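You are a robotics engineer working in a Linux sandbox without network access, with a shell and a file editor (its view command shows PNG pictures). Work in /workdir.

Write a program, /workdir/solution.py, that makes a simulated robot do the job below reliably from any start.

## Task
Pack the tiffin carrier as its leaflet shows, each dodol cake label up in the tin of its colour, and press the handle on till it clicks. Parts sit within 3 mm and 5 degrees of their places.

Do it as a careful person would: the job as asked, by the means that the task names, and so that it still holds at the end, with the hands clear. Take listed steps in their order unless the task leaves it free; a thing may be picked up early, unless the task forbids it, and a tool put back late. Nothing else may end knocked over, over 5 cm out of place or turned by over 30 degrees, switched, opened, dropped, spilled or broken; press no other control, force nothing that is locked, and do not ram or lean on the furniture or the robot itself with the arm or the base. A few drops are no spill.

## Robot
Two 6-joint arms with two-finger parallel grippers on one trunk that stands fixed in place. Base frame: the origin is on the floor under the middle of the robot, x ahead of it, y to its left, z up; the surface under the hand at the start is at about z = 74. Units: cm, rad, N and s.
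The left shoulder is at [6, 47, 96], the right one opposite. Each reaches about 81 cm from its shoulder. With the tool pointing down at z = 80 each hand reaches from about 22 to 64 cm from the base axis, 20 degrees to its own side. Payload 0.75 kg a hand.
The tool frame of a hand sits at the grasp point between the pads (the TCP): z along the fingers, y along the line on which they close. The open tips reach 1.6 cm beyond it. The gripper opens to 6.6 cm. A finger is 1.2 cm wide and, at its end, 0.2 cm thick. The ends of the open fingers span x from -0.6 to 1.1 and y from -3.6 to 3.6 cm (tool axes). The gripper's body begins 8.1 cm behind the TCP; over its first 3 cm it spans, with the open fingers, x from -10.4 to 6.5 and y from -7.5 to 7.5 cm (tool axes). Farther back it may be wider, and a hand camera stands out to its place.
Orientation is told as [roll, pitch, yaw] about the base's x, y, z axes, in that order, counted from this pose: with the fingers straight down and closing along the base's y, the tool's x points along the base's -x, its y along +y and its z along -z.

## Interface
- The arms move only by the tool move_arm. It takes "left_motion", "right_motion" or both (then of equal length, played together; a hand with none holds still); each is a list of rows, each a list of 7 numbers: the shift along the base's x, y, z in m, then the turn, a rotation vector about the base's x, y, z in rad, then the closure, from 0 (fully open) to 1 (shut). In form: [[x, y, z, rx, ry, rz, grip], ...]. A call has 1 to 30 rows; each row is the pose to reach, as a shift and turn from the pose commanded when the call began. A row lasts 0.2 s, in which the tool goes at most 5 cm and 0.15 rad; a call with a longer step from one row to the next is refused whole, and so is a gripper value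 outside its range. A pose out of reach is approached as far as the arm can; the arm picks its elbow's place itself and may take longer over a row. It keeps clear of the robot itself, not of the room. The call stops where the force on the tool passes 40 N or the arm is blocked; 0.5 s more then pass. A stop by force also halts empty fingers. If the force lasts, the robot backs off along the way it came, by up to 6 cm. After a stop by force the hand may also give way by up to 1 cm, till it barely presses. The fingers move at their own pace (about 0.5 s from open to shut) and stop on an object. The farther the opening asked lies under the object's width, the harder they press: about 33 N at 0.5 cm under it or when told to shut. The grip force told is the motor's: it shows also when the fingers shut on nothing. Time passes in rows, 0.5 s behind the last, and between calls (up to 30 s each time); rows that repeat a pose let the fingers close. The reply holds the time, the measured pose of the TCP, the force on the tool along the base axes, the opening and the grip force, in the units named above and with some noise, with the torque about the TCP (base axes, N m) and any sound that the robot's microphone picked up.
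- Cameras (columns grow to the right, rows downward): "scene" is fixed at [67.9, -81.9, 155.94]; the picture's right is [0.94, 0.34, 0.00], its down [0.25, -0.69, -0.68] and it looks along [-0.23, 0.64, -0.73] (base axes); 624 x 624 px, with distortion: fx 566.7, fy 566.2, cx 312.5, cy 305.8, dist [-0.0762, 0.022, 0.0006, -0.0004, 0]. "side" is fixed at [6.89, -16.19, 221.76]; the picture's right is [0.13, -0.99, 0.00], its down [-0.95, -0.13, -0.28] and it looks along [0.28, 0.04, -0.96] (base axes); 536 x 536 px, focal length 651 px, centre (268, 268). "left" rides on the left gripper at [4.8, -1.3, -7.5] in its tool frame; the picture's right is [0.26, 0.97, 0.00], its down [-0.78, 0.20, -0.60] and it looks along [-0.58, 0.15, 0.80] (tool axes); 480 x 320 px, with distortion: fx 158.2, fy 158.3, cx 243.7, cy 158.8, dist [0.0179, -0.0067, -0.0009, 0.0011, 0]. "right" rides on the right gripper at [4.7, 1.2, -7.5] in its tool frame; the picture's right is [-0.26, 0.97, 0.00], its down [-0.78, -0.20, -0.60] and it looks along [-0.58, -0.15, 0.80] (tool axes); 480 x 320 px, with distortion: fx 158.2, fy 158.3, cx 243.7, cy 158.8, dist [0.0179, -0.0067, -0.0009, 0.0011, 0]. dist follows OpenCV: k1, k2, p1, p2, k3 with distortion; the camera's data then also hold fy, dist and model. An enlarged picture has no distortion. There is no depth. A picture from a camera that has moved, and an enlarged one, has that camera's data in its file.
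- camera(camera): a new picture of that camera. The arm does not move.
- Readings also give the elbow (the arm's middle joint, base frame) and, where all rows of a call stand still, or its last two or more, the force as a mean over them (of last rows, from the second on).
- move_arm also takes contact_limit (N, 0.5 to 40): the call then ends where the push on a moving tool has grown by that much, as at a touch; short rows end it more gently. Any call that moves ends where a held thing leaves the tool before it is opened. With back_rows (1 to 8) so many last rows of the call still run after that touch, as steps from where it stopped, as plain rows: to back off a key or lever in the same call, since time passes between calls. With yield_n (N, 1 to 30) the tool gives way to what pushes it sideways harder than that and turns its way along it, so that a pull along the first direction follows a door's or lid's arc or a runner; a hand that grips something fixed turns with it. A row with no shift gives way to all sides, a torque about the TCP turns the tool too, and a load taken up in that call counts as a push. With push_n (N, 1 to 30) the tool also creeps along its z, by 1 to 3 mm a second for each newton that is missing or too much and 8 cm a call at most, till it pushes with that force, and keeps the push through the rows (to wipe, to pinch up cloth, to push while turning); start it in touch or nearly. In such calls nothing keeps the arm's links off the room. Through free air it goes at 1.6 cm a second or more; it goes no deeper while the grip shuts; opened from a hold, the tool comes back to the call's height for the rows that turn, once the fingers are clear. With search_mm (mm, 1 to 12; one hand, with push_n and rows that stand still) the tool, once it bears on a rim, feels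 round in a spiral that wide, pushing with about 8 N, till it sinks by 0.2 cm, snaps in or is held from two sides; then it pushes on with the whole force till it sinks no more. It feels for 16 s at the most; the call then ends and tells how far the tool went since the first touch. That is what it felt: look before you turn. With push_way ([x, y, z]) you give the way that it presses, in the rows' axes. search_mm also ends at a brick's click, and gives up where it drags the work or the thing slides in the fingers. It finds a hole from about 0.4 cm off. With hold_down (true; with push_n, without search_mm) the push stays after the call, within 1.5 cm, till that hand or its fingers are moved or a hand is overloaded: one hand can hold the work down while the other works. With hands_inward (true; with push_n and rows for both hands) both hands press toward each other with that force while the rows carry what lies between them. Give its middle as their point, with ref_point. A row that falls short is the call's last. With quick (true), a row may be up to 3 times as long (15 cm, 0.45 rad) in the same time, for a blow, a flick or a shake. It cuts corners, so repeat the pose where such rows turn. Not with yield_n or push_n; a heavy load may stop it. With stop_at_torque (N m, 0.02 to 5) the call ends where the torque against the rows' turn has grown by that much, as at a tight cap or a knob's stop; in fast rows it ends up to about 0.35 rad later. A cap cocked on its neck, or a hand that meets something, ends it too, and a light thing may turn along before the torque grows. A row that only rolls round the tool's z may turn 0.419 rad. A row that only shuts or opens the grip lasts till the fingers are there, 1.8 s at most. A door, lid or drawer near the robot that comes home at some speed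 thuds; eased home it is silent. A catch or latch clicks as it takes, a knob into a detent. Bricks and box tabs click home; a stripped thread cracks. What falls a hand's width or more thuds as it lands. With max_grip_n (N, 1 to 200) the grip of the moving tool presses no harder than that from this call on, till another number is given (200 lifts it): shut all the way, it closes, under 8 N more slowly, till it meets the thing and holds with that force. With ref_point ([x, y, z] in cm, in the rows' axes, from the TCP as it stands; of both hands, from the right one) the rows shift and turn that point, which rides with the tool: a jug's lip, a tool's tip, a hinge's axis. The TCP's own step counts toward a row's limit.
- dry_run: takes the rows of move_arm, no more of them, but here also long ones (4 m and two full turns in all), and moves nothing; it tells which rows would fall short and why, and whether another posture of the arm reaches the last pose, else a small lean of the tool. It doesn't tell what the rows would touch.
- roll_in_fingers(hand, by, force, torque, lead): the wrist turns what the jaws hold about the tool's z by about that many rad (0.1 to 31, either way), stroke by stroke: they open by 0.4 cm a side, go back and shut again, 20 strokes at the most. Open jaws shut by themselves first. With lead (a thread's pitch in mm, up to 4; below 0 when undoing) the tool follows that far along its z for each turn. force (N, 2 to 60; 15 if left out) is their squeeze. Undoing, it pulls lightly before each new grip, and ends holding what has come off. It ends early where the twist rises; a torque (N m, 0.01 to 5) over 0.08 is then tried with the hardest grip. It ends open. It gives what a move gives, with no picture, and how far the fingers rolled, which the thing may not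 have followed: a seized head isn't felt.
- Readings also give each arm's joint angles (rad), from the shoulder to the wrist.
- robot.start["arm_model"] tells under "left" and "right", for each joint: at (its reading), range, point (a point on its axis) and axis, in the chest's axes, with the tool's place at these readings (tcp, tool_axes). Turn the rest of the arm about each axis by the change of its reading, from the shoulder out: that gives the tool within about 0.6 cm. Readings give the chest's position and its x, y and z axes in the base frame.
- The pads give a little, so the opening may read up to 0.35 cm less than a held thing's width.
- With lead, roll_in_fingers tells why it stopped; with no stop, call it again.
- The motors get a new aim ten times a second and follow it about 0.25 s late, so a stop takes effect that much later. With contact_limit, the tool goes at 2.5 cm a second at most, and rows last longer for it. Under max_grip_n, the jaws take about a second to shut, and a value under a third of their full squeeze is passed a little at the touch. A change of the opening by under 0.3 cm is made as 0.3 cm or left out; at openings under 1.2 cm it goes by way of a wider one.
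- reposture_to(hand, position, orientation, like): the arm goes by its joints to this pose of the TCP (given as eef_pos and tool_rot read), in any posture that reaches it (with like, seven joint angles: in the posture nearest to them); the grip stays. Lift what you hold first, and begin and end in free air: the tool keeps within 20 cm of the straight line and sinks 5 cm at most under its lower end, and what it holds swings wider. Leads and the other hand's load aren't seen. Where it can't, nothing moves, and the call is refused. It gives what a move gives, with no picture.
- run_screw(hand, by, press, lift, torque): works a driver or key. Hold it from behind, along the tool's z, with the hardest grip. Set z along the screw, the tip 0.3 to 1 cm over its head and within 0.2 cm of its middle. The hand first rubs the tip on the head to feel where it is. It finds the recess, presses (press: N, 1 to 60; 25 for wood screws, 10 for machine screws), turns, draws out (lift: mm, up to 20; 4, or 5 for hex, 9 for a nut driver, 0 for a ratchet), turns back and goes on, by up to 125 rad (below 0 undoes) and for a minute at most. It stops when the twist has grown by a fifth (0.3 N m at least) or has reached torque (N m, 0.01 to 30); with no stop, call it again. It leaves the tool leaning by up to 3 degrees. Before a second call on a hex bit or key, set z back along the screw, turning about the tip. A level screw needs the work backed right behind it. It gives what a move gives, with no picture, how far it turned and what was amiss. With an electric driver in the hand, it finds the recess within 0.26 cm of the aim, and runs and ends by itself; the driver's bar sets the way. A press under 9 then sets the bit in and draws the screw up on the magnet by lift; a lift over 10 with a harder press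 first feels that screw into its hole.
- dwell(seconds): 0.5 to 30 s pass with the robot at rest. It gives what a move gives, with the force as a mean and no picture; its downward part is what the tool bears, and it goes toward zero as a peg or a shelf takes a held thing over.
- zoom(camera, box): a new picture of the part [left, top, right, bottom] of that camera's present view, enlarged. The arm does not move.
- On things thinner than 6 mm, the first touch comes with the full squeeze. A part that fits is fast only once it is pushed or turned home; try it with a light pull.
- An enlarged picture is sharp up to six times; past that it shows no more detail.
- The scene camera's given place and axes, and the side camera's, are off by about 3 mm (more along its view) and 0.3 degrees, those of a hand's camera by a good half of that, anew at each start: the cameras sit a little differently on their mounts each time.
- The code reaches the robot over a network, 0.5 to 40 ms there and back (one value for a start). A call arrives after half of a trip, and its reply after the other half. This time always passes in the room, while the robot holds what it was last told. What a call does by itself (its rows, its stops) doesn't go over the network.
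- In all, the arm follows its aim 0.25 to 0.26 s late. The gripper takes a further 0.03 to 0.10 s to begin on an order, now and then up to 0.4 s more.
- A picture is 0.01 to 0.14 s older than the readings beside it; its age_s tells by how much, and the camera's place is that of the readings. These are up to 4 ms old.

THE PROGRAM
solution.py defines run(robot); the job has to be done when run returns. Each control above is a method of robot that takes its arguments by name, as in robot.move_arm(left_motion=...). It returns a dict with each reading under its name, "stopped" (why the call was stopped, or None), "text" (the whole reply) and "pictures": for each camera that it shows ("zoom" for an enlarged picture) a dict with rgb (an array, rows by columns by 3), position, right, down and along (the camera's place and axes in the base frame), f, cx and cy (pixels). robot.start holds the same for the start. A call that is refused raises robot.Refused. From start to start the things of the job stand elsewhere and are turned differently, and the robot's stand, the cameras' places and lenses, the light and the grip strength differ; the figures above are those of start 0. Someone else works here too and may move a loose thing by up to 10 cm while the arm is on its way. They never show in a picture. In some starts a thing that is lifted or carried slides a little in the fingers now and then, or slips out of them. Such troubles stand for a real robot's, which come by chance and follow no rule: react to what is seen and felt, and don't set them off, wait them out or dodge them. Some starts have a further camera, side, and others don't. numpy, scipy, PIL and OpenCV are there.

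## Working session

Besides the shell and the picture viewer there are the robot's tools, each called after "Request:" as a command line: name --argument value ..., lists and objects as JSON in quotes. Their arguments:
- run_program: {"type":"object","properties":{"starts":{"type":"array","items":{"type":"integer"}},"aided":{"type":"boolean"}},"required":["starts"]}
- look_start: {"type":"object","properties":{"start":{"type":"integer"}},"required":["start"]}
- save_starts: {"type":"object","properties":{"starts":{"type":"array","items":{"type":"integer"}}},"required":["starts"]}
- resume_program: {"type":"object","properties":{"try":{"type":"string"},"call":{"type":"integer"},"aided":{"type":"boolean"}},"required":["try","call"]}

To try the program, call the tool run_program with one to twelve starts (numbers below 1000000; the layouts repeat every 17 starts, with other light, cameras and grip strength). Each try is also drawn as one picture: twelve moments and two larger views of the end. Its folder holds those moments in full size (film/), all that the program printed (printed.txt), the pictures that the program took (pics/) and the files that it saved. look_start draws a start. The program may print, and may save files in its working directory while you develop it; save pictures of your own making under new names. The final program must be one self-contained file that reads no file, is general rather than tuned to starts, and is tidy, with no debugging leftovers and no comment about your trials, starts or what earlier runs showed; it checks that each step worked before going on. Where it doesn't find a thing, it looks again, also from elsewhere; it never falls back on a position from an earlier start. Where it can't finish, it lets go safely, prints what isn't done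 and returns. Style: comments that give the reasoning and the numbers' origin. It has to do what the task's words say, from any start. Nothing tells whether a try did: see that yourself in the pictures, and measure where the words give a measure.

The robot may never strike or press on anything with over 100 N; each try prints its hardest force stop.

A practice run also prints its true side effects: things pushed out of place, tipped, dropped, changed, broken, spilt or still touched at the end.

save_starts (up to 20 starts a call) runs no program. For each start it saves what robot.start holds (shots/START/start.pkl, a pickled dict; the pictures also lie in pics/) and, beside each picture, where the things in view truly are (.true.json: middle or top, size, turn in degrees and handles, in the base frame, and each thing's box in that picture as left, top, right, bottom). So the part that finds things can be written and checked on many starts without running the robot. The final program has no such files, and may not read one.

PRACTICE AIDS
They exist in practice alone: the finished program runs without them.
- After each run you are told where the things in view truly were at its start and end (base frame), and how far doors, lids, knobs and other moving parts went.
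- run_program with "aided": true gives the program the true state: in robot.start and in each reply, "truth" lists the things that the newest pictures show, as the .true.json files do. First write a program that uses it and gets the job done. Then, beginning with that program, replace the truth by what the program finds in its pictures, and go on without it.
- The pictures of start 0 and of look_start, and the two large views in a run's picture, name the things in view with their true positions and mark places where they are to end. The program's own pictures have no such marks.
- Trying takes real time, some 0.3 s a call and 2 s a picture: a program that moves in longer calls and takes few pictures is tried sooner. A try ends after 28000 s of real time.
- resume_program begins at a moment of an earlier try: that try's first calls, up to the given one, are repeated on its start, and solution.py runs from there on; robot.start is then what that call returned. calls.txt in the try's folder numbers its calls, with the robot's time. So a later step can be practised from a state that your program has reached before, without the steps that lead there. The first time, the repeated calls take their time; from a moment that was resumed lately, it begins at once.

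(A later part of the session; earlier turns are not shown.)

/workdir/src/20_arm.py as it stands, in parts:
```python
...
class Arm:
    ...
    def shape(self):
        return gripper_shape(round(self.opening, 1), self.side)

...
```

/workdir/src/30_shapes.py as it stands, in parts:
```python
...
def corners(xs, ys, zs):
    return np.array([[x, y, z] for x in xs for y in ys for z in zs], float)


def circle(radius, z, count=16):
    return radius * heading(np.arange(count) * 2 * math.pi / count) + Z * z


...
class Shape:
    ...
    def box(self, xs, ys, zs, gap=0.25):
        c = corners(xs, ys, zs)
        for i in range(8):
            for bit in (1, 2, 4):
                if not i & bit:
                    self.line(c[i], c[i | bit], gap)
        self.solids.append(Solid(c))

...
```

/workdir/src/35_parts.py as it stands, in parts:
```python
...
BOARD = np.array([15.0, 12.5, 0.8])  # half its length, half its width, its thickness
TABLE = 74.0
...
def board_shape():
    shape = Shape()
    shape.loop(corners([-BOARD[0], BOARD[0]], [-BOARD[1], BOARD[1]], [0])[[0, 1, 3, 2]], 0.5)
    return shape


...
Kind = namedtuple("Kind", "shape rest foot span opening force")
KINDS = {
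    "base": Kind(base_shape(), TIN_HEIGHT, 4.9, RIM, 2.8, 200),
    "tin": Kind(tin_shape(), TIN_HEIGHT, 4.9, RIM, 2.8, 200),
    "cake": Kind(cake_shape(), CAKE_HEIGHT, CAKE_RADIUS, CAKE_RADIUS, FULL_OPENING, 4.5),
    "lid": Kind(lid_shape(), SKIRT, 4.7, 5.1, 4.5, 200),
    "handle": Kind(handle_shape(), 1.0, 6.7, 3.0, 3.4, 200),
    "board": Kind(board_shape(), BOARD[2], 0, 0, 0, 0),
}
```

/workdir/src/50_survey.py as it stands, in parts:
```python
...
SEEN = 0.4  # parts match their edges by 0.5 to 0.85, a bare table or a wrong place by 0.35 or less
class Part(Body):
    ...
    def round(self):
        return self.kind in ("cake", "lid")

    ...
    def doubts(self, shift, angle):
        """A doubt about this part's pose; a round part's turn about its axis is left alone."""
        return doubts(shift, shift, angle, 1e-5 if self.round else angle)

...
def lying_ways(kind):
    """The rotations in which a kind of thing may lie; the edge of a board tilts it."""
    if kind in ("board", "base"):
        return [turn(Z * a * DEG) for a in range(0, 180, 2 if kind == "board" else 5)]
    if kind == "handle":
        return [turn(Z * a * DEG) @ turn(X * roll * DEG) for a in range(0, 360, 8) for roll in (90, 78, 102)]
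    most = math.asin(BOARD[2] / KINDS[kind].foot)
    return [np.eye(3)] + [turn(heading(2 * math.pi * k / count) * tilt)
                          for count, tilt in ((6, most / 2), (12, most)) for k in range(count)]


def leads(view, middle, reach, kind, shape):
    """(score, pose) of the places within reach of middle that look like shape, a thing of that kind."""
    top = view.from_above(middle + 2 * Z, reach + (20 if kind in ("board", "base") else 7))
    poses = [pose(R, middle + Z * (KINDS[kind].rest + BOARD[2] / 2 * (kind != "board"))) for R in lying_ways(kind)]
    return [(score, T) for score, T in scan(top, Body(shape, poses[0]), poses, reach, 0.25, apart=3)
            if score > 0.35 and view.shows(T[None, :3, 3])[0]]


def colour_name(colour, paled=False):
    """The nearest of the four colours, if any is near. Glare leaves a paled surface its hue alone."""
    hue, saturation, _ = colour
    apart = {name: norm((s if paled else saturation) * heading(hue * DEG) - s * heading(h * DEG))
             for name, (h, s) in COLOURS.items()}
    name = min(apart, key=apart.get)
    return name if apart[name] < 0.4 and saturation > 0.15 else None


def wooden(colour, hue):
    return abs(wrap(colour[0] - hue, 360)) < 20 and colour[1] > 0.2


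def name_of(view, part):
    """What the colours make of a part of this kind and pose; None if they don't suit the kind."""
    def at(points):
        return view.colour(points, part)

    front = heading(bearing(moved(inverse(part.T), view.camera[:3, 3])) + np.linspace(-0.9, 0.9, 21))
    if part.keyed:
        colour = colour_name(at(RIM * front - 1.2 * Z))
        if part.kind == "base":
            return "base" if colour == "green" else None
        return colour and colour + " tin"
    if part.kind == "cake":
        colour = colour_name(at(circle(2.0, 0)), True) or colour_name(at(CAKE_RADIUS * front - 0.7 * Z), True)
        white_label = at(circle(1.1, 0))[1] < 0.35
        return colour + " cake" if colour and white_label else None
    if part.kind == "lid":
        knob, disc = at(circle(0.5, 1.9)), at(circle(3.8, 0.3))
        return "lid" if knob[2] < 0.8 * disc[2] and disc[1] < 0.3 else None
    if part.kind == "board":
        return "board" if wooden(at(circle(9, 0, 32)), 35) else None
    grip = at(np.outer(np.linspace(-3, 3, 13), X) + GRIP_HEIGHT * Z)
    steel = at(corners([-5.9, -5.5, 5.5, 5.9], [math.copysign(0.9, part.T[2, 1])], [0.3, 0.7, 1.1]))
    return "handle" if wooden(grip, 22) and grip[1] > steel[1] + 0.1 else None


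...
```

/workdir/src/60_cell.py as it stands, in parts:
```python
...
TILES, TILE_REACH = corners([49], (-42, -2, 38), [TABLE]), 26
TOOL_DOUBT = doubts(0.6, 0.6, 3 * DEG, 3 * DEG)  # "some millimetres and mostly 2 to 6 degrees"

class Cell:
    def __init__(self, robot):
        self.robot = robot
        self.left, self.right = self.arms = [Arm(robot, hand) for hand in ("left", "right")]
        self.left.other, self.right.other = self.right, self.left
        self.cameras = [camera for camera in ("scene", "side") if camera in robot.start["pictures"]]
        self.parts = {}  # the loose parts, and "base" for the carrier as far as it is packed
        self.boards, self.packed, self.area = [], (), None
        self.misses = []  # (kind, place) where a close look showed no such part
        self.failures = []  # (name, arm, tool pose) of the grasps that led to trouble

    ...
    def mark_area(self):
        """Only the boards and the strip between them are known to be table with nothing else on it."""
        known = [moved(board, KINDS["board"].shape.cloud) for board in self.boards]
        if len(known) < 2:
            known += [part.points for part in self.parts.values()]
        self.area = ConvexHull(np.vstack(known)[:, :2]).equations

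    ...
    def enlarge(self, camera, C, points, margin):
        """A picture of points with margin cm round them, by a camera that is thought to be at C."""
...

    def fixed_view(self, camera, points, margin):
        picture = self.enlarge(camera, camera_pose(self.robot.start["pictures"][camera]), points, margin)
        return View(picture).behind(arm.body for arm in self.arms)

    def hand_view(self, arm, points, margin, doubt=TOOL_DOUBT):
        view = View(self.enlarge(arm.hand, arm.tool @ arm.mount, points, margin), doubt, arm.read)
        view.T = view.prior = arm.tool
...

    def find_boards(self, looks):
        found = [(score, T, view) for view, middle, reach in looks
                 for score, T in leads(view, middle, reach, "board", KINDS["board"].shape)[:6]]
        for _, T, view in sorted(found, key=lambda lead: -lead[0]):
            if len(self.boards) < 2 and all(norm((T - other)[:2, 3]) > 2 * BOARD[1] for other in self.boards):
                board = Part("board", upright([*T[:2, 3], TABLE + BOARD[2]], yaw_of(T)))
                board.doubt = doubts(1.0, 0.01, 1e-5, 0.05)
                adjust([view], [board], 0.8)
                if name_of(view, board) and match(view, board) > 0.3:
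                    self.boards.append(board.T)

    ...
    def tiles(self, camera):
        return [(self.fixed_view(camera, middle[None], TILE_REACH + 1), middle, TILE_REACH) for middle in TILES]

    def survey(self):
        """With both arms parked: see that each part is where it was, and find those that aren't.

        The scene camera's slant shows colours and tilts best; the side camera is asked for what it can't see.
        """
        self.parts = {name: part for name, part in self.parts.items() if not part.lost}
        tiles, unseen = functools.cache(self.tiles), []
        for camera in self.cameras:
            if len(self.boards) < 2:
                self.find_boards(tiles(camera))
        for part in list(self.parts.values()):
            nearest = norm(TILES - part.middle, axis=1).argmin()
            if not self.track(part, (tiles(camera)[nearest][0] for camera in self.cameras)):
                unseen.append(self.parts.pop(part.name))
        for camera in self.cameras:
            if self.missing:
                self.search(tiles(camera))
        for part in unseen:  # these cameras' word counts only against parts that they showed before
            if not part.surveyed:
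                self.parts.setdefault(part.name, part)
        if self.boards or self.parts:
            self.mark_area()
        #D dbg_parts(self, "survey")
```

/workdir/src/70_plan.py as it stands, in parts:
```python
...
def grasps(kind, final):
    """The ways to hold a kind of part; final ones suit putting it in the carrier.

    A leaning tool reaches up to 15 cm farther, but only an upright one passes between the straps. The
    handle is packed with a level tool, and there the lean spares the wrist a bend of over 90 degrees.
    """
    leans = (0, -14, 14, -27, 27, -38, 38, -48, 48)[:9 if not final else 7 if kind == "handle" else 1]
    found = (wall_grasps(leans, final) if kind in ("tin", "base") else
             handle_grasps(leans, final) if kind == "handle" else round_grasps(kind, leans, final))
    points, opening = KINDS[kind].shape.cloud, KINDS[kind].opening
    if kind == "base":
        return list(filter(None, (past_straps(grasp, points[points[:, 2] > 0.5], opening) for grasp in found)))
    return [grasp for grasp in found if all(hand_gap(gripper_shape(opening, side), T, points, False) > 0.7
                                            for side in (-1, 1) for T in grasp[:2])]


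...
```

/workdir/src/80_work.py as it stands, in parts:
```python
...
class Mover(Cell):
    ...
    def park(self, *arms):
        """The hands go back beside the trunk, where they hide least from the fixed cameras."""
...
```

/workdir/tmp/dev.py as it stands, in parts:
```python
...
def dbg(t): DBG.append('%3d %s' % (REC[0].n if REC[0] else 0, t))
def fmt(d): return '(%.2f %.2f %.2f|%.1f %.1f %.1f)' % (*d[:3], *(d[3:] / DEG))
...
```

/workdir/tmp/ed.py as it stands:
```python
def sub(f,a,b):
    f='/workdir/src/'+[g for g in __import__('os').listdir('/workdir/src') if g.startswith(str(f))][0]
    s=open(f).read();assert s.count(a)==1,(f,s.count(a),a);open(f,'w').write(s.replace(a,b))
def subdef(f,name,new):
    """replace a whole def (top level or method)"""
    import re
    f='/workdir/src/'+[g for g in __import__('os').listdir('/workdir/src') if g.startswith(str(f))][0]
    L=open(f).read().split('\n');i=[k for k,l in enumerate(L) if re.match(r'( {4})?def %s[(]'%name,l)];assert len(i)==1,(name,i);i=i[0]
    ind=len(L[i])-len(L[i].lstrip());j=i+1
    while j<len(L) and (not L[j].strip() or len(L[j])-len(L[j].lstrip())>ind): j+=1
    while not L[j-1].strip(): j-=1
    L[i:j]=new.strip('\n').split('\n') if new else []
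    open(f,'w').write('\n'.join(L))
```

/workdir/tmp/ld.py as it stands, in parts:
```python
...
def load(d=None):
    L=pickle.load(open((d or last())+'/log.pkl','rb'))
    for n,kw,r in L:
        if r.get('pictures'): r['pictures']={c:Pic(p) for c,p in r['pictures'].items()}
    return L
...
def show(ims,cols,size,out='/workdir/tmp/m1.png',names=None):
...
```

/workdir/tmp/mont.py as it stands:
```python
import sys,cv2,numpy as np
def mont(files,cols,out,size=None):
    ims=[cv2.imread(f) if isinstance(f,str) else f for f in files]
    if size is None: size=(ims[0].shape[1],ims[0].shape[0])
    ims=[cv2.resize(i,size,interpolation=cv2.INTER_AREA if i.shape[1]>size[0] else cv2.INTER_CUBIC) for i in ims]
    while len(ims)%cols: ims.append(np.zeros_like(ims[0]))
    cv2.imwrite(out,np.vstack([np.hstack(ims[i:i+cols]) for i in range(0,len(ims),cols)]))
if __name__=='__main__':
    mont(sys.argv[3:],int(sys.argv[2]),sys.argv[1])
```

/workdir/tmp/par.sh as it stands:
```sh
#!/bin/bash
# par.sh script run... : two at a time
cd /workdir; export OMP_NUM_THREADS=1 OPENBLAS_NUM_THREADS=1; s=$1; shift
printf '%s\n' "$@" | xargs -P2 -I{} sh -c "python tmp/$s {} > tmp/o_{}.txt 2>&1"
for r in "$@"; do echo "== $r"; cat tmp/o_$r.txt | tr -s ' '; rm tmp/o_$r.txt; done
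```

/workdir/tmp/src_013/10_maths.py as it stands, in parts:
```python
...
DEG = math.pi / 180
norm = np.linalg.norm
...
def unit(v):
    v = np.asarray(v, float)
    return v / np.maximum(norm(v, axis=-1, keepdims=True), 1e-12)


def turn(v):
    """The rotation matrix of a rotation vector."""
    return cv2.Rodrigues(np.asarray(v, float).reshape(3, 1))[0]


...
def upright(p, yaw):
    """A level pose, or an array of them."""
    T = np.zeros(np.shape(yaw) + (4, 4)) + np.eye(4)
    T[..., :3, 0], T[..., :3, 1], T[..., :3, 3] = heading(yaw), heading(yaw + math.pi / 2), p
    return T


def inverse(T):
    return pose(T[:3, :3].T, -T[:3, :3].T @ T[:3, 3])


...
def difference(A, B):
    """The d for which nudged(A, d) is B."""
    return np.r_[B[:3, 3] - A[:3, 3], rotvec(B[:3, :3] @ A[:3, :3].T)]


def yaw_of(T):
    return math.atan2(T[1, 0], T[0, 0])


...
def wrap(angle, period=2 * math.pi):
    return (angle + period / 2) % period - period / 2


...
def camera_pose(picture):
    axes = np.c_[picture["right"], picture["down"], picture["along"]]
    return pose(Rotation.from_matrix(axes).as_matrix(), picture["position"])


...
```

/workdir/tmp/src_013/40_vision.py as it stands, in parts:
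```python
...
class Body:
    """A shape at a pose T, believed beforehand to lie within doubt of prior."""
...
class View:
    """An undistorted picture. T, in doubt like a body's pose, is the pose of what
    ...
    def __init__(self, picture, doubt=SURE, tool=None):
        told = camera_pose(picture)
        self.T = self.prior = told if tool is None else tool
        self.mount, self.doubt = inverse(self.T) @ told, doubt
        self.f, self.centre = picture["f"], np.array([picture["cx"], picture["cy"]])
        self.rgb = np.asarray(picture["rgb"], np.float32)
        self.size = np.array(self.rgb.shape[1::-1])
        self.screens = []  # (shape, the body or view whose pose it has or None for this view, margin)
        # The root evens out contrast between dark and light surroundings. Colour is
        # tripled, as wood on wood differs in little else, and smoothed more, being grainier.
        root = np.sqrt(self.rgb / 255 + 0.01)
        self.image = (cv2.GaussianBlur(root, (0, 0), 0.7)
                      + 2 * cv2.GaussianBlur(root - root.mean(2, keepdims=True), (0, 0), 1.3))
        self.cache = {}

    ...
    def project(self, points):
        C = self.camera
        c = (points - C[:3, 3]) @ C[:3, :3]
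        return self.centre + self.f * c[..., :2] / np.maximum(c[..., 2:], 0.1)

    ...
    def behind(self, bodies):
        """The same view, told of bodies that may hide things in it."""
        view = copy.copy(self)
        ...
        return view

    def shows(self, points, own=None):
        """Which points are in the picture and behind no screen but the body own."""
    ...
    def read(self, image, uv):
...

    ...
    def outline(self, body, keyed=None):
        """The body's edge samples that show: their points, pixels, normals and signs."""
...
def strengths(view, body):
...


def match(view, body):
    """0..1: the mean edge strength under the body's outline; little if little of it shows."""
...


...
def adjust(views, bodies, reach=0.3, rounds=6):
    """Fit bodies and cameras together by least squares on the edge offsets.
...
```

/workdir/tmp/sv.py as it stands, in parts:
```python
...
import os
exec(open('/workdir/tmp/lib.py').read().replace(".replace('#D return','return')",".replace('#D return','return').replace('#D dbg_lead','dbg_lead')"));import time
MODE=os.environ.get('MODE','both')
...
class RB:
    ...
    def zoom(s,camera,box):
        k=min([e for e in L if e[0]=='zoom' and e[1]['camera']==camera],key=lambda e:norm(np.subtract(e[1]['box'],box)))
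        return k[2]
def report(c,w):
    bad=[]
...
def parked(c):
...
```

View /workdir/tmp/m1.png

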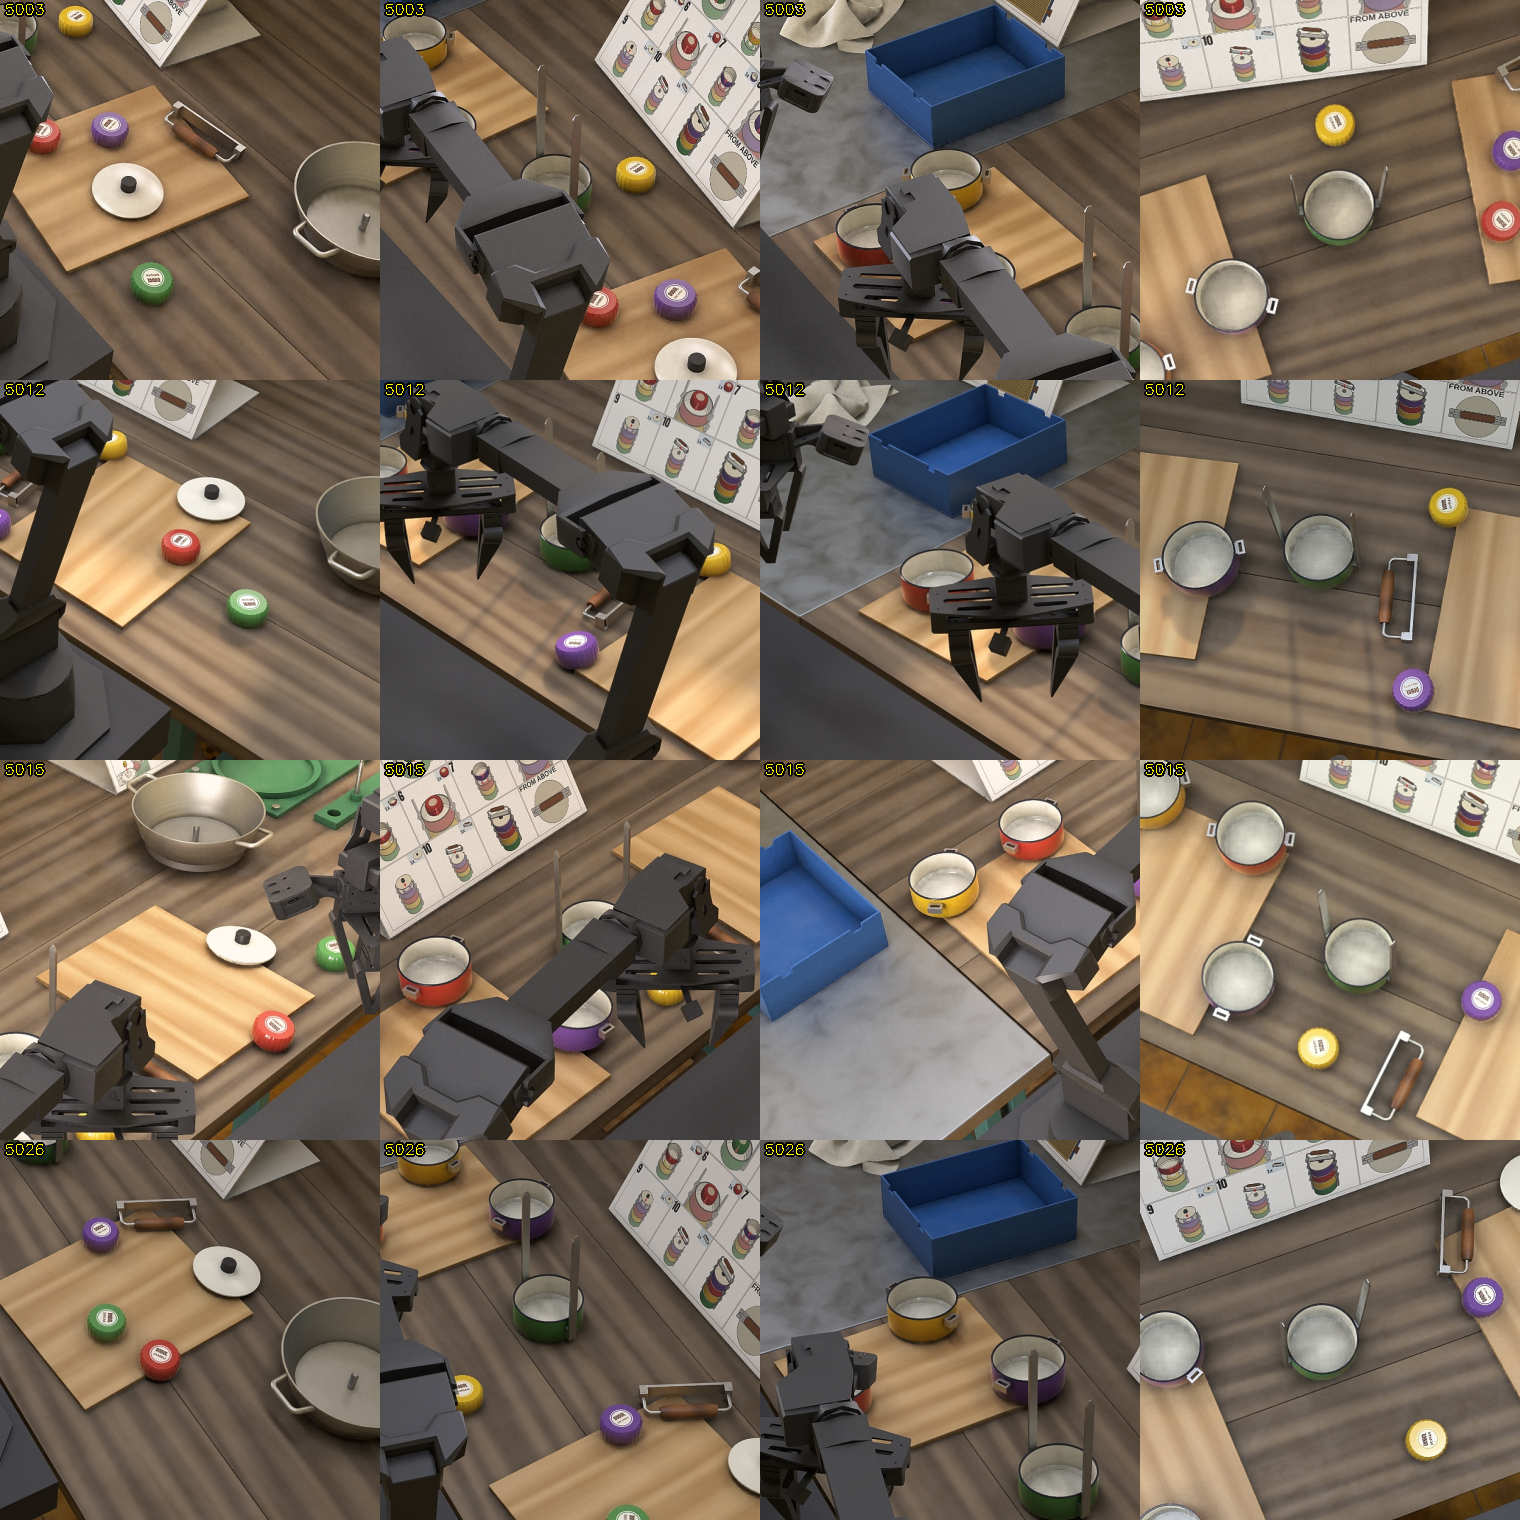

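```bash
cd /workdir/tmp; cat > e1.py <<'E'
from ed import *
sub(35,'''[0])[[0, 1, 3, 2]], 0.5)
    return shape''','''[0])[[0, 1, 3, 2]], 0.5)
    shape.samples[:, 6:9] = -unit(shape.samples[:, :3])  # it is lighter than the table
    return shape''')
E
python e1.py; cat > b10.py <<'E'
exec(open('/workdir/tmp/sv.py').read().split("if __name__")[0])
c=Mover(RB());parked(c)
for cam in c.cameras:
    found=[(s,T,v) for v,m,r in c.tiles(cam) for s,T in leads(v,m,r,'board',KINDS['board'].shape)[:6]]
    out=[]
    for s,T,v in sorted(found,key=lambda l:-l[0])[:5]:
        b=Part('board',upright([*T[:2,3],TABLE+BOARD[2]],yaw_of(T)));b.doubt=doubts(1.,.01,1e-5,.05);adjust([v],[b],.8)
        out.append('(%.1f %.1f %.0f s%.2f m%.2f n%d)'%(*b.T[:2,3],wrap(yaw_of(b.T)/DEG,180),s,match(v,b),len(strengths(v,b))))
    print(cam,*out)
E
cd ..; tmp/par.sh b10.py $(cd runs; ls -d 016*)
```

```text
== 016_start5003
scene (41.9 -33.8 -9 s0.50 m0.70 n185)
side (42.0 -33.4 -9 s0.61 m0.73 n220) (41.7 26.4 1 s0.53 m0.64 n193) (41.7 31.1 0 s0.50 m0.54 n220) (46.8 31.1 0 s0.39 m0.43 n220) (37.0 56.4 0 s0.36 m0.69 n111)
== 016_start5008
scene (45.3 -26.6 2 s0.58 m0.67 n205) (44.6 29.7 3 s0.48 m0.51 n200) (45.5 -30.9 2 s0.39 m0.41 n220) (41.2 60.7 -0 s0.38 m0.50 n166) (40.3 36.1 -0 s0.35 m0.32 n169)
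side (45.2 -26.5 2 s0.61 m0.66 n220) (44.8 29.5 3 s0.55 m0.58 n220) (41.1 60.9 -0 s0.47 m0.66 n134) (53.9 33.0 90 s0.43 m0.43 n220) (45.2 -26.5 2 s0.41 m0.69 n118)
== 016_start5012
scene (48.0 -30.4 -1 s0.43 m0.54 n155) (41.9 -56.0 0 s0.37 m0.39 n215)
side (46.6 -30.7 -1 s0.58 m0.66 n220) (40.9 -30.7 -1 s0.51 m0.56 n211) (51.4 -30.8 -1 s0.48 m0.49 n220) (47.4 26.7 3 s0.47 m0.61 n220) (41.7 56.1 -0 s0.42 m0.62 n138)
== 016_start5015
scene (39.9 53.0 -0 s0.45 m0.53 n188) (49.8 27.6 -0 s0.38 m0.55 n143)
side (47.0 -35.6 -2 s0.57 m0.64 n220) (44.9 22.2 -0 s0.53 m0.53 n208) (44.9 25.7 0 s0.49 m0.49 n219) (51.8 25.8 0 s0.43 m0.44 n220) (51.9 22.2 0 s0.41 m0.42 n220)
== 016_start5019
scene (47.6 33.5 -0 s0.62 m0.59 n220) (47.9 -26.0 -6 s0.59 m0.62 n220) (53.2 33.5 -0 s0.48 m0.51 n220) (47.9 -26.0 -6 s0.47 m0.61 n122) (43.2 61.0 -0 s0.40 m0.59 n134)
side (46.7 33.6 -0 s0.64 m0.67 n220) (46.9 -25.8 -6 s0.51 m0.57 n220) (41.0 33.6 -0 s0.50 m0.55 n208) (51.4 33.6 -0 s0.47 m0.50 n220) (46.8 -25.9 -6 s0.47 m0.55 n202)
== 016_start5020
scene (41.2 26.7 -0 s0.64 m0.66 n220) (40.9 -33.1 -10 s0.57 m0.61 n220) (41.2 32.0 -0 s0.53 m0.53 n220) (33.2 29.5 90 s0.48 m0.47 n220) (48.6 29.4 90 s0.46 m0.47 n220)
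side (41.6 -33.9 -9 s0.56 m0.70 n214) (41.4 26.1 0 s0.53 m0.63 n190) (41.4 30.9 0 s0.49 m0.53 n207) (36.8 56.3 0 s0.46 m0.76 n129) (49.3 28.4 90 s0.41 m0.44 n218)
== 016_start5021
scene (42.5 36.6 -9 s0.42 m0.55 n169)
side (42.3 36.9 -10 s0.60 m0.65 n195) (43.3 -24.5 -6 s0.58 m0.55 n194) (46.4 40.6 -0 s0.40 m0.44 n220) (42.8 -29.0 -6 s0.38 m0.28 n187)
== 016_start5026
scene (42.2 -33.6 6 s0.51 m0.60 n207)
side (42.3 -34.5 6 s0.56 m0.60 n216) (40.0 29.0 3 s0.51 m0.61 n203) (46.9 31.1 -0 s0.36 m0.39 n220)
== 016_start5029
scene (47.7 26.7 3 s0.40 m0.56 n182) (41.8 56.9 -0 s0.40 m0.51 n158) (47.5 31.6 0 s0.38 m0.41 n197) (41.0 31.6 0 s0.37 m0.46 n170) (51.5 -30.8 -1 s0.37 m0.49 n148)
side (46.7 -30.6 -1 s0.53 m0.56 n220) (47.6 26.5 3 s0.53 m0.58 n205) (41.2 -30.6 -0 s0.41 m0.43 n197) (41.3 30.9 -0 s0.41 m0.43 n217) (51.6 -30.7 -0 s0.40 m0.45 n207)
== 016_start5030
scene (44.1 -37.6 1 s0.61 m0.67 n220) (37.4 26.7 90 s0.38 m0.56 n107) (39.2 -37.6 1 s0.37 m0.41 n200)
side (43.4 -37.7 2 s0.65 m0.66 n220) (43.4 23.4 1 s0.58 m0.68 n201) (36.5 51.6 -0 s0.53 m0.72 n163) (36.2 -37.8 0 s0.42 m0.40 n212) (43.5 23.4 1 s0.37 m0.73 n112)
== 016_start5032
scene (46.0 -35.3 -2 s0.58 m0.54 n218) (44.3 22.6 -1 s0.49 m0.57 n172) (44.4 26.6 -0 s0.47 m0.48 n188) (51.1 26.6 -0 s0.42 m0.46 n220) (40.9 26.6 -0 s0.41 m0.40 n155)
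side (46.6 -35.9 -2 s0.62 m0.67 n220) (44.5 21.9 -1 s0.56 m0.64 n186) (44.5 25.5 -0 s0.52 m0.54 n220) (41.5 50.9 0 s0.48 m0.49 n198) (51.7 25.5 0 s0.44 m0.46 n220)
== 016_start5033
scene (40.8 -31.6 -0 s0.46 m0.66 n138) (68.9 31.8 -0 s0.39 m0.42 n220) (43.5 31.9 -0 s0.38 m0.50 n139) (72.7 31.8 -0 s0.37 m0.40 n220) (56.6 31.8 -0 s0.36 m0.43 n179)
side (41.4 -31.9 0 s0.72 m0.74 n220) (44.0 25.8 1 s0.52 m0.55 n204) (46.3 -31.9 0 s0.50 m0.54 n220) (35.8 -31.9 0 s0.50 m0.52 n215) (43.9 31.2 -0 s0.43 m0.45 n220)
```

```bash
cd /workdir/tmp; cat > b10.py <<'E'
exec(open('/workdir/tmp/sv.py').read().split("if __name__")[0])
def contrast(view, board):
    points = view.outline(board)[0]
    inward = unit(board.T[:3,3] - points)
    inside, outside = (view.read(view.rgb, view.project(points + k * inward)) @ [1, 0, -1] for k in (1, -2))
    return (inside > 1.3 * outside.clip(10)).sum() / (len(points) + 20)
c=Mover(RB());parked(c)
for cam in c.cameras:
    found=[(s,T,v) for v,m,r in c.tiles(cam) for s,T in leads(v,m,r,'board',KINDS['board'].shape)[:6]]
    out=[]
    for s,T,v in found:
        b=Part('board',upright([*T[:2,3],TABLE+BOARD[2]],yaw_of(T)));b.doubt=doubts(1.,.01,1e-5,.05);adjust([v],[b],.8)
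        out.append((contrast(v,b),'(%.0f %.0f %.0f c%.2f n%d)'%(*b.T[:2,3],wrap(yaw_of(b.T)/DEG,180),contrast(v,b),len(strengths(v,b)))))
    print(cam,*[o for _,o in sorted(out,reverse=True)[:4]])
E
cd ..; tmp/par.sh b10.py $(cd runs; ls -d 016*)
```

```text
== 016_start5003
scene (42 -34 -9 c0.90 n185)
side (42 -33 -9 c0.91 n220) (42 26 1 c0.73 n193) (42 31 0 c0.65 n220) (47 31 0 c0.45 n220)
== 016_start5008
scene (45 -27 2 c0.80 n205) (45 30 3 c0.60 n200) (45 -31 2 c0.45 n220) (40 36 -0 c0.40 n169)
side (45 -26 2 c0.78 n220) (45 -27 2 c0.77 n118) (45 30 3 c0.70 n220) (45 36 -0 c0.57 n220)
== 016_start5012
scene (48 -30 -1 c0.68 n155) (42 -56 0 c0.33 n215)
side (47 -31 -1 c0.77 n220) (47 27 3 c0.69 n220) (47 31 3 c0.57 n220) (41 -31 -1 c0.50 n211)
== 016_start5015
scene (50 28 -0 c0.48 n143) (40 53 -0 c0.00 n188)
side (47 -36 -2 c0.76 n220) (45 22 -0 c0.71 n208) (45 26 0 c0.56 n219) (52 22 0 c0.42 n220)
== 016_start5019
scene (48 34 -0 c0.74 n220) (48 -26 -6 c0.74 n220) (48 -26 -6 c0.73 n122) (53 33 -0 c0.69 n220)
side (47 -26 -6 c0.77 n220) (47 34 -0 c0.77 n220) (47 -26 -6 c0.75 n202) (51 34 -0 c0.59 n220)
== 016_start5020
scene (41 -33 -10 c0.90 n220) (41 27 -0 c0.74 n220) (41 32 -0 c0.70 n220) (37 -33 -9 c0.54 n206)
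side (42 -34 -9 c0.91 n214) (41 26 0 c0.63 n190) (41 31 0 c0.55 n207) (49 28 90 c0.52 n218)
== 016_start5021
scene (42 37 -9 c0.58 n169)
side (43 -24 -6 c0.71 n194) (42 37 -10 c0.66 n195) (46 41 -0 c0.43 n220) (43 -29 -6 c0.43 n187)
== 016_start5026
scene (42 -34 6 c0.75 n207)
side (42 -35 6 c0.75 n216) (40 29 3 c0.60 n203) (47 31 -0 c0.42 n220)
== 016_start5029
scene (48 27 3 c0.71 n182) (48 32 0 c0.65 n197) (52 32 -0 c0.46 n214) (41 32 0 c0.44 n170)
side (48 27 3 c0.58 n205) (48 31 -0 c0.56 n220) (47 -31 -1 c0.52 n220) (52 31 -0 c0.48 n220)
== 016_start5030
scene (44 -38 1 c0.78 n220) (37 27 90 c0.61 n107) (39 -38 1 c0.60 n200)
side (43 -38 2 c0.81 n220) (43 23 1 c0.79 n201) (43 23 1 c0.74 n112) (36 -38 0 c0.35 n212)
== 016_start5032
scene (44 23 -1 c0.77 n172) (46 -35 -2 c0.74 n218) (44 27 -0 c0.65 n188) (41 27 -0 c0.59 n155)
side (45 22 -1 c0.83 n186) (47 -36 -2 c0.77 n220) (45 22 -1 c0.70 n126) (45 26 -0 c0.67 n220)
== 016_start5033
scene (41 -32 -0 c0.75 n138) (43 32 -0 c0.55 n139) (63 32 -0 c0.44 n198) (57 32 -0 c0.39 n179)
side (41 -32 0 c0.82 n220) (44 26 1 c0.59 n204) (44 31 -0 c0.58 n220) (46 -32 0 c0.52 n220)
```

```bash
cd /workdir/tmp; cat > v2.py <<'E'
from ld import *
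ims=[];names=[]
for s in sys.argv[1:]:
    L=load('/workdir/runs/016_start'+s)
    Zs=[e for e in L if e[0]=='zoom']
    for k in (5,3): ims.append(Zs[k][2]['pictures']['zoom']['rgb']);names.append(s)
show(ims,4,(380,380),names=names)
E
python v2.py 5020 5029 5033 5008
```

```text
(no output)
```

View /workdir/tmp/m1.png

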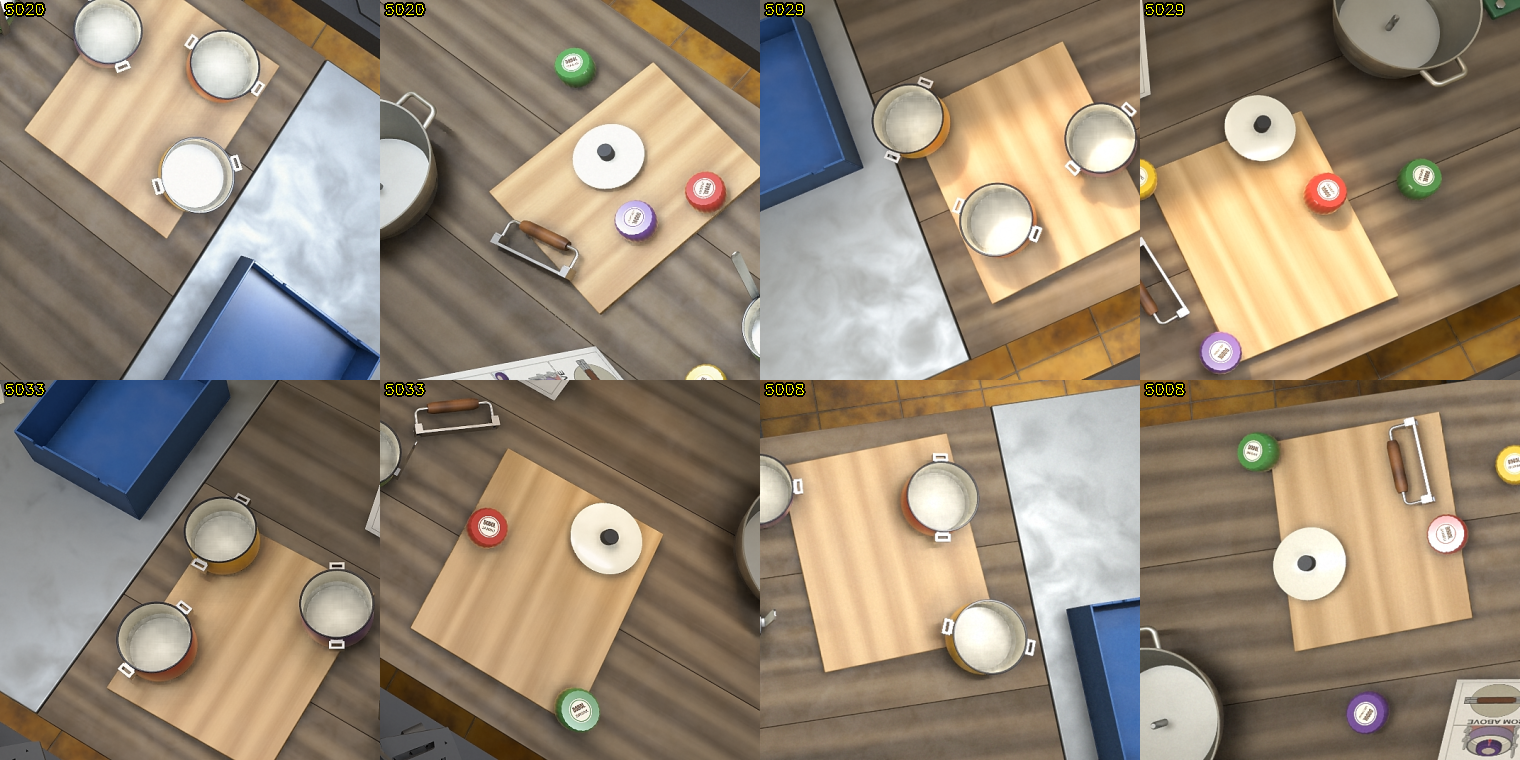

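```bash
cd /workdir/tmp; cat ../src/10_maths.py | sed -n 1,133p; grep -n "board" ../src/70_plan.py
```

```text
import contextlib
import copy
import functools
import itertools
import math
from collections import namedtuple

import cv2
import numpy as np
from scipy import ndimage
from scipy.spatial import ConvexHull
from scipy.spatial.transform import Rotation

# ----------------------------------------------------------------------------
# Poses: 4 x 4 matrices, lengths in cm, angles in rad
# ----------------------------------------------------------------------------

X, Y, Z = np.eye(3)
DOWN = np.diag([-1.0, 1.0, -1.0])  # the tool's axes at roll = pitch = yaw = 0
DEG = math.pi / 180
norm = np.linalg.norm


class Trouble(Exception):
    """A step did not work; the text says what was seen or felt."""


def unit(v):
    v = np.asarray(v, float)
    return v / np.maximum(norm(v, axis=-1, keepdims=True), 1e-12)


def turn(v):
    """The rotation matrix of a rotation vector."""
    return cv2.Rodrigues(np.asarray(v, float).reshape(3, 1))[0]


def rotvec(R):
    return Rotation.from_matrix(R).as_rotvec()


def swing(a, b):
    """The shortest rotation that takes direction a to direction b."""
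    axis = np.cross(unit(a), unit(b))
    return turn(unit(axis) * math.atan2(norm(axis), unit(a) @ unit(b)))


def pose(R=np.eye(3), p=(0, 0, 0)):
    T = np.eye(4)
    T[:3, :3], T[:3, 3] = R, p
    return T


def upright(p, yaw):
    """A level pose, or an array of them."""
    T = np.zeros(np.shape(yaw) + (4, 4)) + np.eye(4)
    T[..., :3, 0], T[..., :3, 1], T[..., :3, 3] = heading(yaw), heading(yaw + math.pi / 2), p
    return T


def inverse(T):
    return pose(T[:3, :3].T, -T[:3, :3].T @ T[:3, 3])


def moved(T, points):
    """Points in T's axes, told in the outer ones; for an array of poses, once for each."""
    return np.asarray(points, float) @ np.swapaxes(T[..., :3, :3], -1, -2) + (T[:3, 3] if T.ndim == 2 else T[:, None, :3, 3])


def shifted(T, step):
    return pose(T[:3, :3], T[:3, 3] + step)


def backed(T, distance):
    """A tool pose drawn back along its fingers."""
    return shifted(T, -distance * T[:3, 2])


def nudged(T, d):
    """T shifted by d[:3] and turned about its own origin by d[3:], in base axes."""
    return pose(turn(d[3:]) @ T[:3, :3], T[:3, 3] + d[:3])


def difference(A, B):
    """The d for which nudged(A, d) is B."""
    return np.r_[B[:3, 3] - A[:3, 3], rotvec(B[:3, :3] @ A[:3, :3].T)]


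def yaw_of(T):
    return math.atan2(T[1, 0], T[0, 0])


def tilt_of(T):
    return math.acos(np.clip(T[2, 2], -1, 1))


def spin_between(A, B):
    """The turn about A's own axis that brings it nearest to B."""
    return yaw_of(inverse(A) @ B)


def spun(T, angle):
    return T @ pose(turn(Z * angle))


def wrap(angle, period=2 * math.pi):
    return (angle + period / 2) % period - period / 2


def bearing(v):
    return math.atan2(v[1], v[0])


def from_segment(points, a, b):
    """The points' distances from the segment a..b."""
    along = (((points - a) * (b - a)).sum(-1) / ((b - a) ** 2).sum(-1)).clip(0, 1)
    return norm(points - a - along[..., None] * (b - a), axis=-1)


def crossing(a, p, b, q):
    """The point of the line from a through p that comes nearest to the line from b through q."""
    return a + (p - a) * np.linalg.lstsq(np.c_[p - a, b - q], b - a, rcond=None)[0][0]


def camera_pose(picture):
    axes = np.c_[picture["right"], picture["down"], picture["along"]]
    return pose(Rotation.from_matrix(axes).as_matrix(), picture["position"])


def heading(angle):
    angle = np.asarray(angle, float)
    return np.stack([np.cos(angle), np.sin(angle), 0 * angle], -1)

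230:        costs = costs + 0.5 * np.isnan(floors)  # set on a board's edge, a part tips a little
```

```bash
cd /workdir/tmp; cat > e1.py <<'E'
from ed import *
sub(50,'''    if kind in ("board", "base"):
        return [turn(Z * a * DEG) for a in range(0, 180, 2 if kind == "board" else 5)]''','''    if kind == "base":
        return [turn(Z * a * DEG) for a in range(0, 180, 5)]''')
sub(50,'''reach + (20 if kind in ("board", "base") else 7))''','''reach + (20 if kind == "base" else 7))''')
sub(50,'''KINDS[kind].rest + BOARD[2] / 2 * (kind != "board")))''','''KINDS[kind].rest + BOARD[2] / 2))''')
sub(50,'''    if part.kind == "board":
        return "board" if wooden(at(circle(9, 0, 32)), 35) else None
''','')
sub(50,'''def colour_name(''','''def board_leads(view):
    """(share of it that shows, rough pose) of each board. The table's grain and rim have straight edges
    too, so a board is told by its light orange; it covers some tenth of the grid, the table most of the rest."""
    grid = corners(range(15, 80), range(-65, 65), [TABLE + BOARD[2]])
    red, green, blue = view.read(view.rgb, view.project(grid)).T
    tone, shown = np.minimum(red - blue, green / 2), view.shows(grid)
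    light = np.where(shown, tone > np.percentile(tone[shown], [50, 96]).mean(), 0.2).reshape(65, 130)
    patch, yaws = corners(range(-20, 21), range(-20, 21), [0]).reshape(41, 41, 3), np.arange(0, 180, 2) * DEG
    masks = [(BOARD + 0.5 - np.abs(patch @ turn(Z * yaw)))[..., :2].clip(0, 1).prod(-1) for yaw in yaws]
    shares = np.array([cv2.filter2D(light, -1, mask / mask.sum(), borderType=cv2.BORDER_CONSTANT).ravel()
                       for mask in masks])
    while shares.max() > 0.45:
        k, spot = np.unravel_index(shares.argmax(), shares.shape)
        yield shares[k, spot], upright(grid[spot], yaws[k])
        shares[:, norm(grid - grid[spot], axis=1) < 2 * BOARD[0]] = 0


def colour_name(''')
sub(35,'''    "board": Kind(board_shape(), BOARD[2], 0, 0, 0, 0),
''','')
subdef(60,'find_boards','''
    def find_boards(self):
        """Find the boards, and fit the fixed cameras to them: as told, the two disagree by up to 3 cm."""
        views, boards = [self.fixed_view(camera, TILES, TILE_REACH) for camera in self.cameras], []
        for _, T in sorted((lead for view in views for lead in board_leads(view)), key=lambda lead: -lead[0]):
            if len(boards) < 2 and all(norm((T - board.T)[:3, 3]) > 2 * BOARD[0] for board in boards):
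                boards.append(Body(board_shape(), T, doubts(3.0, 0.01, 1e-5, 0.1)))
        for view in views:
            view.doubt = CAMERA_DOUBT
        if boards:
            adjust(views, boards, 3.0, 12)
        #D dbg(f"boards {[[round(match(v,b),2) for v in views] for b in boards]} {[fmt(difference(v.prior,v.T)) for v in views]}")
        self.boards = [board.T for board in boards if max(match(view, board) for view in views) > SEEN]
        self.corrections = {camera: self.corrections[camera] @ inverse(view.prior) @ view.T
                            for camera, view in zip(self.cameras, views)}
''')
subdef(60,'fixed_view','''
    def fixed_view(self, camera, points, margin):
        view = View(self.enlarge(camera, camera_pose(self.robot.start["pictures"][camera]), points, margin))
        view.T = view.prior = view.T @ self.corrections[camera]
        return view.behind(arm.body for arm in self.arms)
''')
sub(60,'''        self.parts = {}  # the loose''','''        self.corrections = {camera: np.eye(4) for camera in self.cameras}  # of their told poses
        self.parts = {}  # the loose''')
sub(60,'''TOOL_DOUBT =''','''CAMERA_DOUBT = doubts(0.4, 0.5, 0.35 * DEG, 0.35 * DEG)  # "off by about 3 mm and 0.3 degrees"
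TOOL_DOUBT =''')
sub(60,'KINDS["board"].shape.cloud','board_shape().cloud')
sub(60,'''        for camera in self.cameras:
            if len(self.boards) < 2:
                self.find_boards(tiles(camera))
''','''        if self.area is None:
            self.find_boards()
''')
E
python e1.py; cat > ../tmp/dev16.py <<'E'

def real_run(robot):
    c = Mover(robot); c.park()
    for cam in c.cameras: c.tiles(cam); c.fixed_view(cam, TILES, TILE_REACH)
E
python - <<'E'
exec(open('/workdir/tmp/lib.py').read())
L=load('/workdir/runs/016_start5003')
print({c:{k:v for k,v in p.items() if k in('f','cx','cy','dist','model')} for c,p in L[0][2]['pictures'].items()}, list(L[2][2]['pictures']))
E
```

```text
{'scene': {'f': 777.9, 'cx': 312.5, 'cy': 305.8, 'dist': array([-0.08,  0.02,  0.  , -0.  ,  0.  ]), 'model': 'radial'}, 'right': {'f': 158.2, 'cx': 243.7, 'cy': 158.8, 'dist': array([ 0.02, -0.01, -0.  ,  0.  ,  0.  ]), 'model': 'radial'}, 'left': {'f': 158.2, 'cx': 243.7, 'cy': 158.8, 'dist': array([ 0.02, -0.01, -0.  ,  0.  ,  0.  ]), 'model': 'radial'}, 'side': {'f': 462.4, 'cx': 268.0, 'cy': 268.0}} []
```

```bash
cd /workdir/tmp; python - <<'E'
s=open('sv.py').read()
s=s.replace('''        return k[2]
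''','''        if norm(np.subtract(k[1]['box'],box))<40 or camera in('left','right'): return k[2]
        W=s.start['pictures'][camera];n=W['rgb'].shape[0];z=n/(box[2]-box[0])
        P=dict(k[2]['pictures']['zoom'],f=W['f']*z,cx=(W['cx']-box[0])*z,cy=(W['cy']-box[1])*z);im=np.zeros((n,n,3),np.uint8)+60
        for e in [e for e in L if e[0]=='zoom' and e[1]['camera']==camera][:3]:
            p=e[2]['pictures']['zoom'];a=P['f']/p['f']
            cv2.warpAffine(cv2.GaussianBlur(p['rgb'],(0,0),.4/a),np.float32([[a,0,P['cx']-a*p['cx']],[0,a,P['cy']-a*p['cy']]]),(n,n),im,borderMode=cv2.BORDER_TRANSPARENT)
        P['rgb']=im;return dict(pictures=dict(zoom=P))
''').replace('''.replace('#D dbg_lead','dbg_lead')"))''','''.replace('#D dbg_lead','dbg_lead').replace('#D dbg(f'+chr(34)+'boards','print(f'+chr(34)+'boards')"))
def fmt(d): return '(%.1f %.1f %.1f|%.1f %.1f %.1f)' % (*d[:3], *(d[3:] / DEG))
pass''')
open('sv.py','w').write(s)
E
cat > b10.py <<'E'
exec(open('/workdir/tmp/sv.py').read().split("if __name__")[0])
for cams in (['scene','side'],['scene']):
    c=Mover(RB());parked(c);c.cameras=cams;c.find_boards();print('   ',[(*b[:2,3].round(1).tolist(),round(wrap(yaw_of(b)/DEG,180),1)) for b in c.boards])
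E
cd ..; tmp/par.sh b10.py $(cd runs; ls -d 016*) | sed 's/np.float64//g; s/np.float32//g'
```

```text
== 016_start5003
boards [[(0.72), (0.77)], [(0.55), (0.67)]] ['(0.1 0.0 0.1|-0.0 0.0 0.0)', '(-0.1 -0.0 0.6|0.0 -0.0 -0.2)']
 [(41.9, -33.7, -9.1), (41.8, 26.5, 0.3)]
boards [[(0.71)]] ['(0.0 -0.0 0.1|0.1 0.0 -0.0)']
 [(41.9, -33.6, -9.1)]
== 016_start5008
boards [[(0.52), (0.67)], [(0.7), (0.73)]] ['(-0.0 0.0 -0.2|-0.0 -0.0 -0.0)', '(0.0 -0.0 0.6|-0.0 0.0 0.1)']
 [(44.6, 29.6, 3.3), (45.3, -26.7, 2.3)]
boards [[(0.7)], [(0.53)]] ['(-0.0 0.0 -0.1|-0.1 -0.0 -0.0)']
 [(45.3, -26.7, 2.3), (44.7, 29.5, 3.2)]
== 016_start5012
boards [[(0.66), (0.65)], [(0.53), (0.61)]] ['(-0.0 -0.1 -0.0|0.1 0.3 -0.0)', '(-0.0 0.0 0.3|0.1 -0.1 0.0)']
 [(47.0, -30.6, -1.0), (47.8, 27.1, 3.1)]
boards [[(0.65)]] ['(0.0 -0.0 -0.1|-0.0 0.3 -0.0)']
 [(47.1, -30.9, -1.0)]
== 016_start5015
boards [[(0.62), (0.69)], [(0.44), (0.59)]] ['(0.1 0.0 0.0|-0.4 -0.3 0.2)', '(-0.1 -0.0 0.8|0.1 -0.0 -0.1)']
 [(47.2, -35.4, -1.5), (45.0, 22.7, -0.5)]
boards [[(0.63)]] ['(-0.0 0.0 0.2|-0.4 -0.2 -0.0)']
 [(46.5, -35.9, -1.7)]
== 016_start5019
boards [[(0.68), (0.57)], [(0.71), (0.68)]] ['(-0.1 -0.1 0.3|0.1 0.3 0.1)', '(0.1 0.2 0.2|-0.2 0.1 0.2)']
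 [(47.1, -26.3, -5.5), (46.7, 33.6, -0.1)]
boards [[(0.68)], [(0.71)]] ['(0.0 -0.0 0.4|0.1 0.2 0.0)']
 [(47.3, -26.0, -5.5), (47.0, 33.8, -0.1)]
== 016_start5020
boards [[(0.72), (0.77)], [(0.71), (0.63)]] ['(-0.0 -0.1 0.0|-0.2 0.0 0.1)', '(0.0 0.1 0.6|-0.1 0.1 -0.2)']
 [(41.1, -34.2, -9.4), (41.3, 26.1, 0.1)]
boards [[(0.72)], [(0.71)]] ['(0.0 0.0 0.0|-0.2 -0.0 0.0)']
 [(41.0, -33.9, -9.6), (41.3, 26.3, -0.1)]
== 016_start5021
boards [[(0.52), (0.64)], [(0.6), (0.73)]] ['(-0.0 -0.0 0.1|0.2 0.1 -0.1)', '(-0.0 0.0 0.4|0.0 -0.2 0.1)']
 [(44.2, -24.5, -6.2), (42.8, 37.2, -9.5)]
boards [[(0.44)]] ['(-0.0 -0.0 0.0|0.1 -0.0 -0.0)']
 [(39.1, 37.6, -9.3)]
== 016_start5026
boards [[(0.64), (0.63)], [(0.44), (0.65)]] ['(0.0 -0.0 -0.0|-0.1 0.1 -0.3)', '(-0.0 -0.0 0.2|0.1 0.0 0.2)']
 [(42.4, -34.3, 6.1), (39.8, 29.2, 3.1)]
boards [[(0.64)], [(0.23)]] ['(0.0 0.0 -0.1|-0.1 0.1 -0.1)']
 [(42.1, -34.0, 6.3)]
== 016_start5029
boards [[(0.59), (0.65)], [(0.57), (0.67)]] ['(-0.0 0.1 0.1|-0.1 -0.0 -0.0)', '(-0.0 -0.0 0.6|-0.1 -0.1 0.0)']
 [(47.0, -31.3, -1.1), (47.8, 26.3, 3.1)]
boards [[(0.56)], [(0.57)]] ['(0.0 -0.0 0.1|-0.2 0.0 0.0)']
 [(41.2, -31.4, -0.5), (47.8, 26.2, 3.1)]
== 016_start5030
boards [[(0.7), (0.72)], [(0.56), (0.73)]] ['(-0.1 -0.1 0.1|-0.2 -0.1 0.1)', '(0.1 0.1 0.7|-0.1 -0.1 -0.1)']
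 [(43.6, -38.0, 1.5), (43.7, 23.4, 0.6)]
boards [[(0.7)]] ['(0.0 0.0 -0.0|-0.2 -0.1 0.0)']
 [(44.0, -38.0, 1.4)]
== 016_start5032
boards [[(0.66), (0.7)], [(0.58), (0.62)]] ['(-0.0 -0.1 0.1|-0.3 -0.1 0.1)', '(0.0 0.0 0.6|0.0 0.0 -0.2)']
 [(46.5, -35.9, -1.7), (44.5, 22.3, -0.7)]
boards [[(0.66)], [(0.57)]] ['(-0.0 0.0 0.2|-0.2 -0.1 0.0)']
 [(46.2, -35.8, -1.8), (44.4, 22.3, -0.8)]
== 016_start5033
boards [[(0.73), (0.75)], [(0.49), (0.64)]] ['(-0.0 0.1 0.0|-0.2 -0.1 0.1)', '(0.0 -0.1 0.1|-0.2 -0.1 0.0)']
 [(41.7, -32.5, 0.2), (44.2, 25.4, 1.4)]
boards [[(0.73)]] ['(-0.0 0.0 0.0|-0.1 -0.1 -0.0)']
 [(41.3, -32.6, 0.1)]
```

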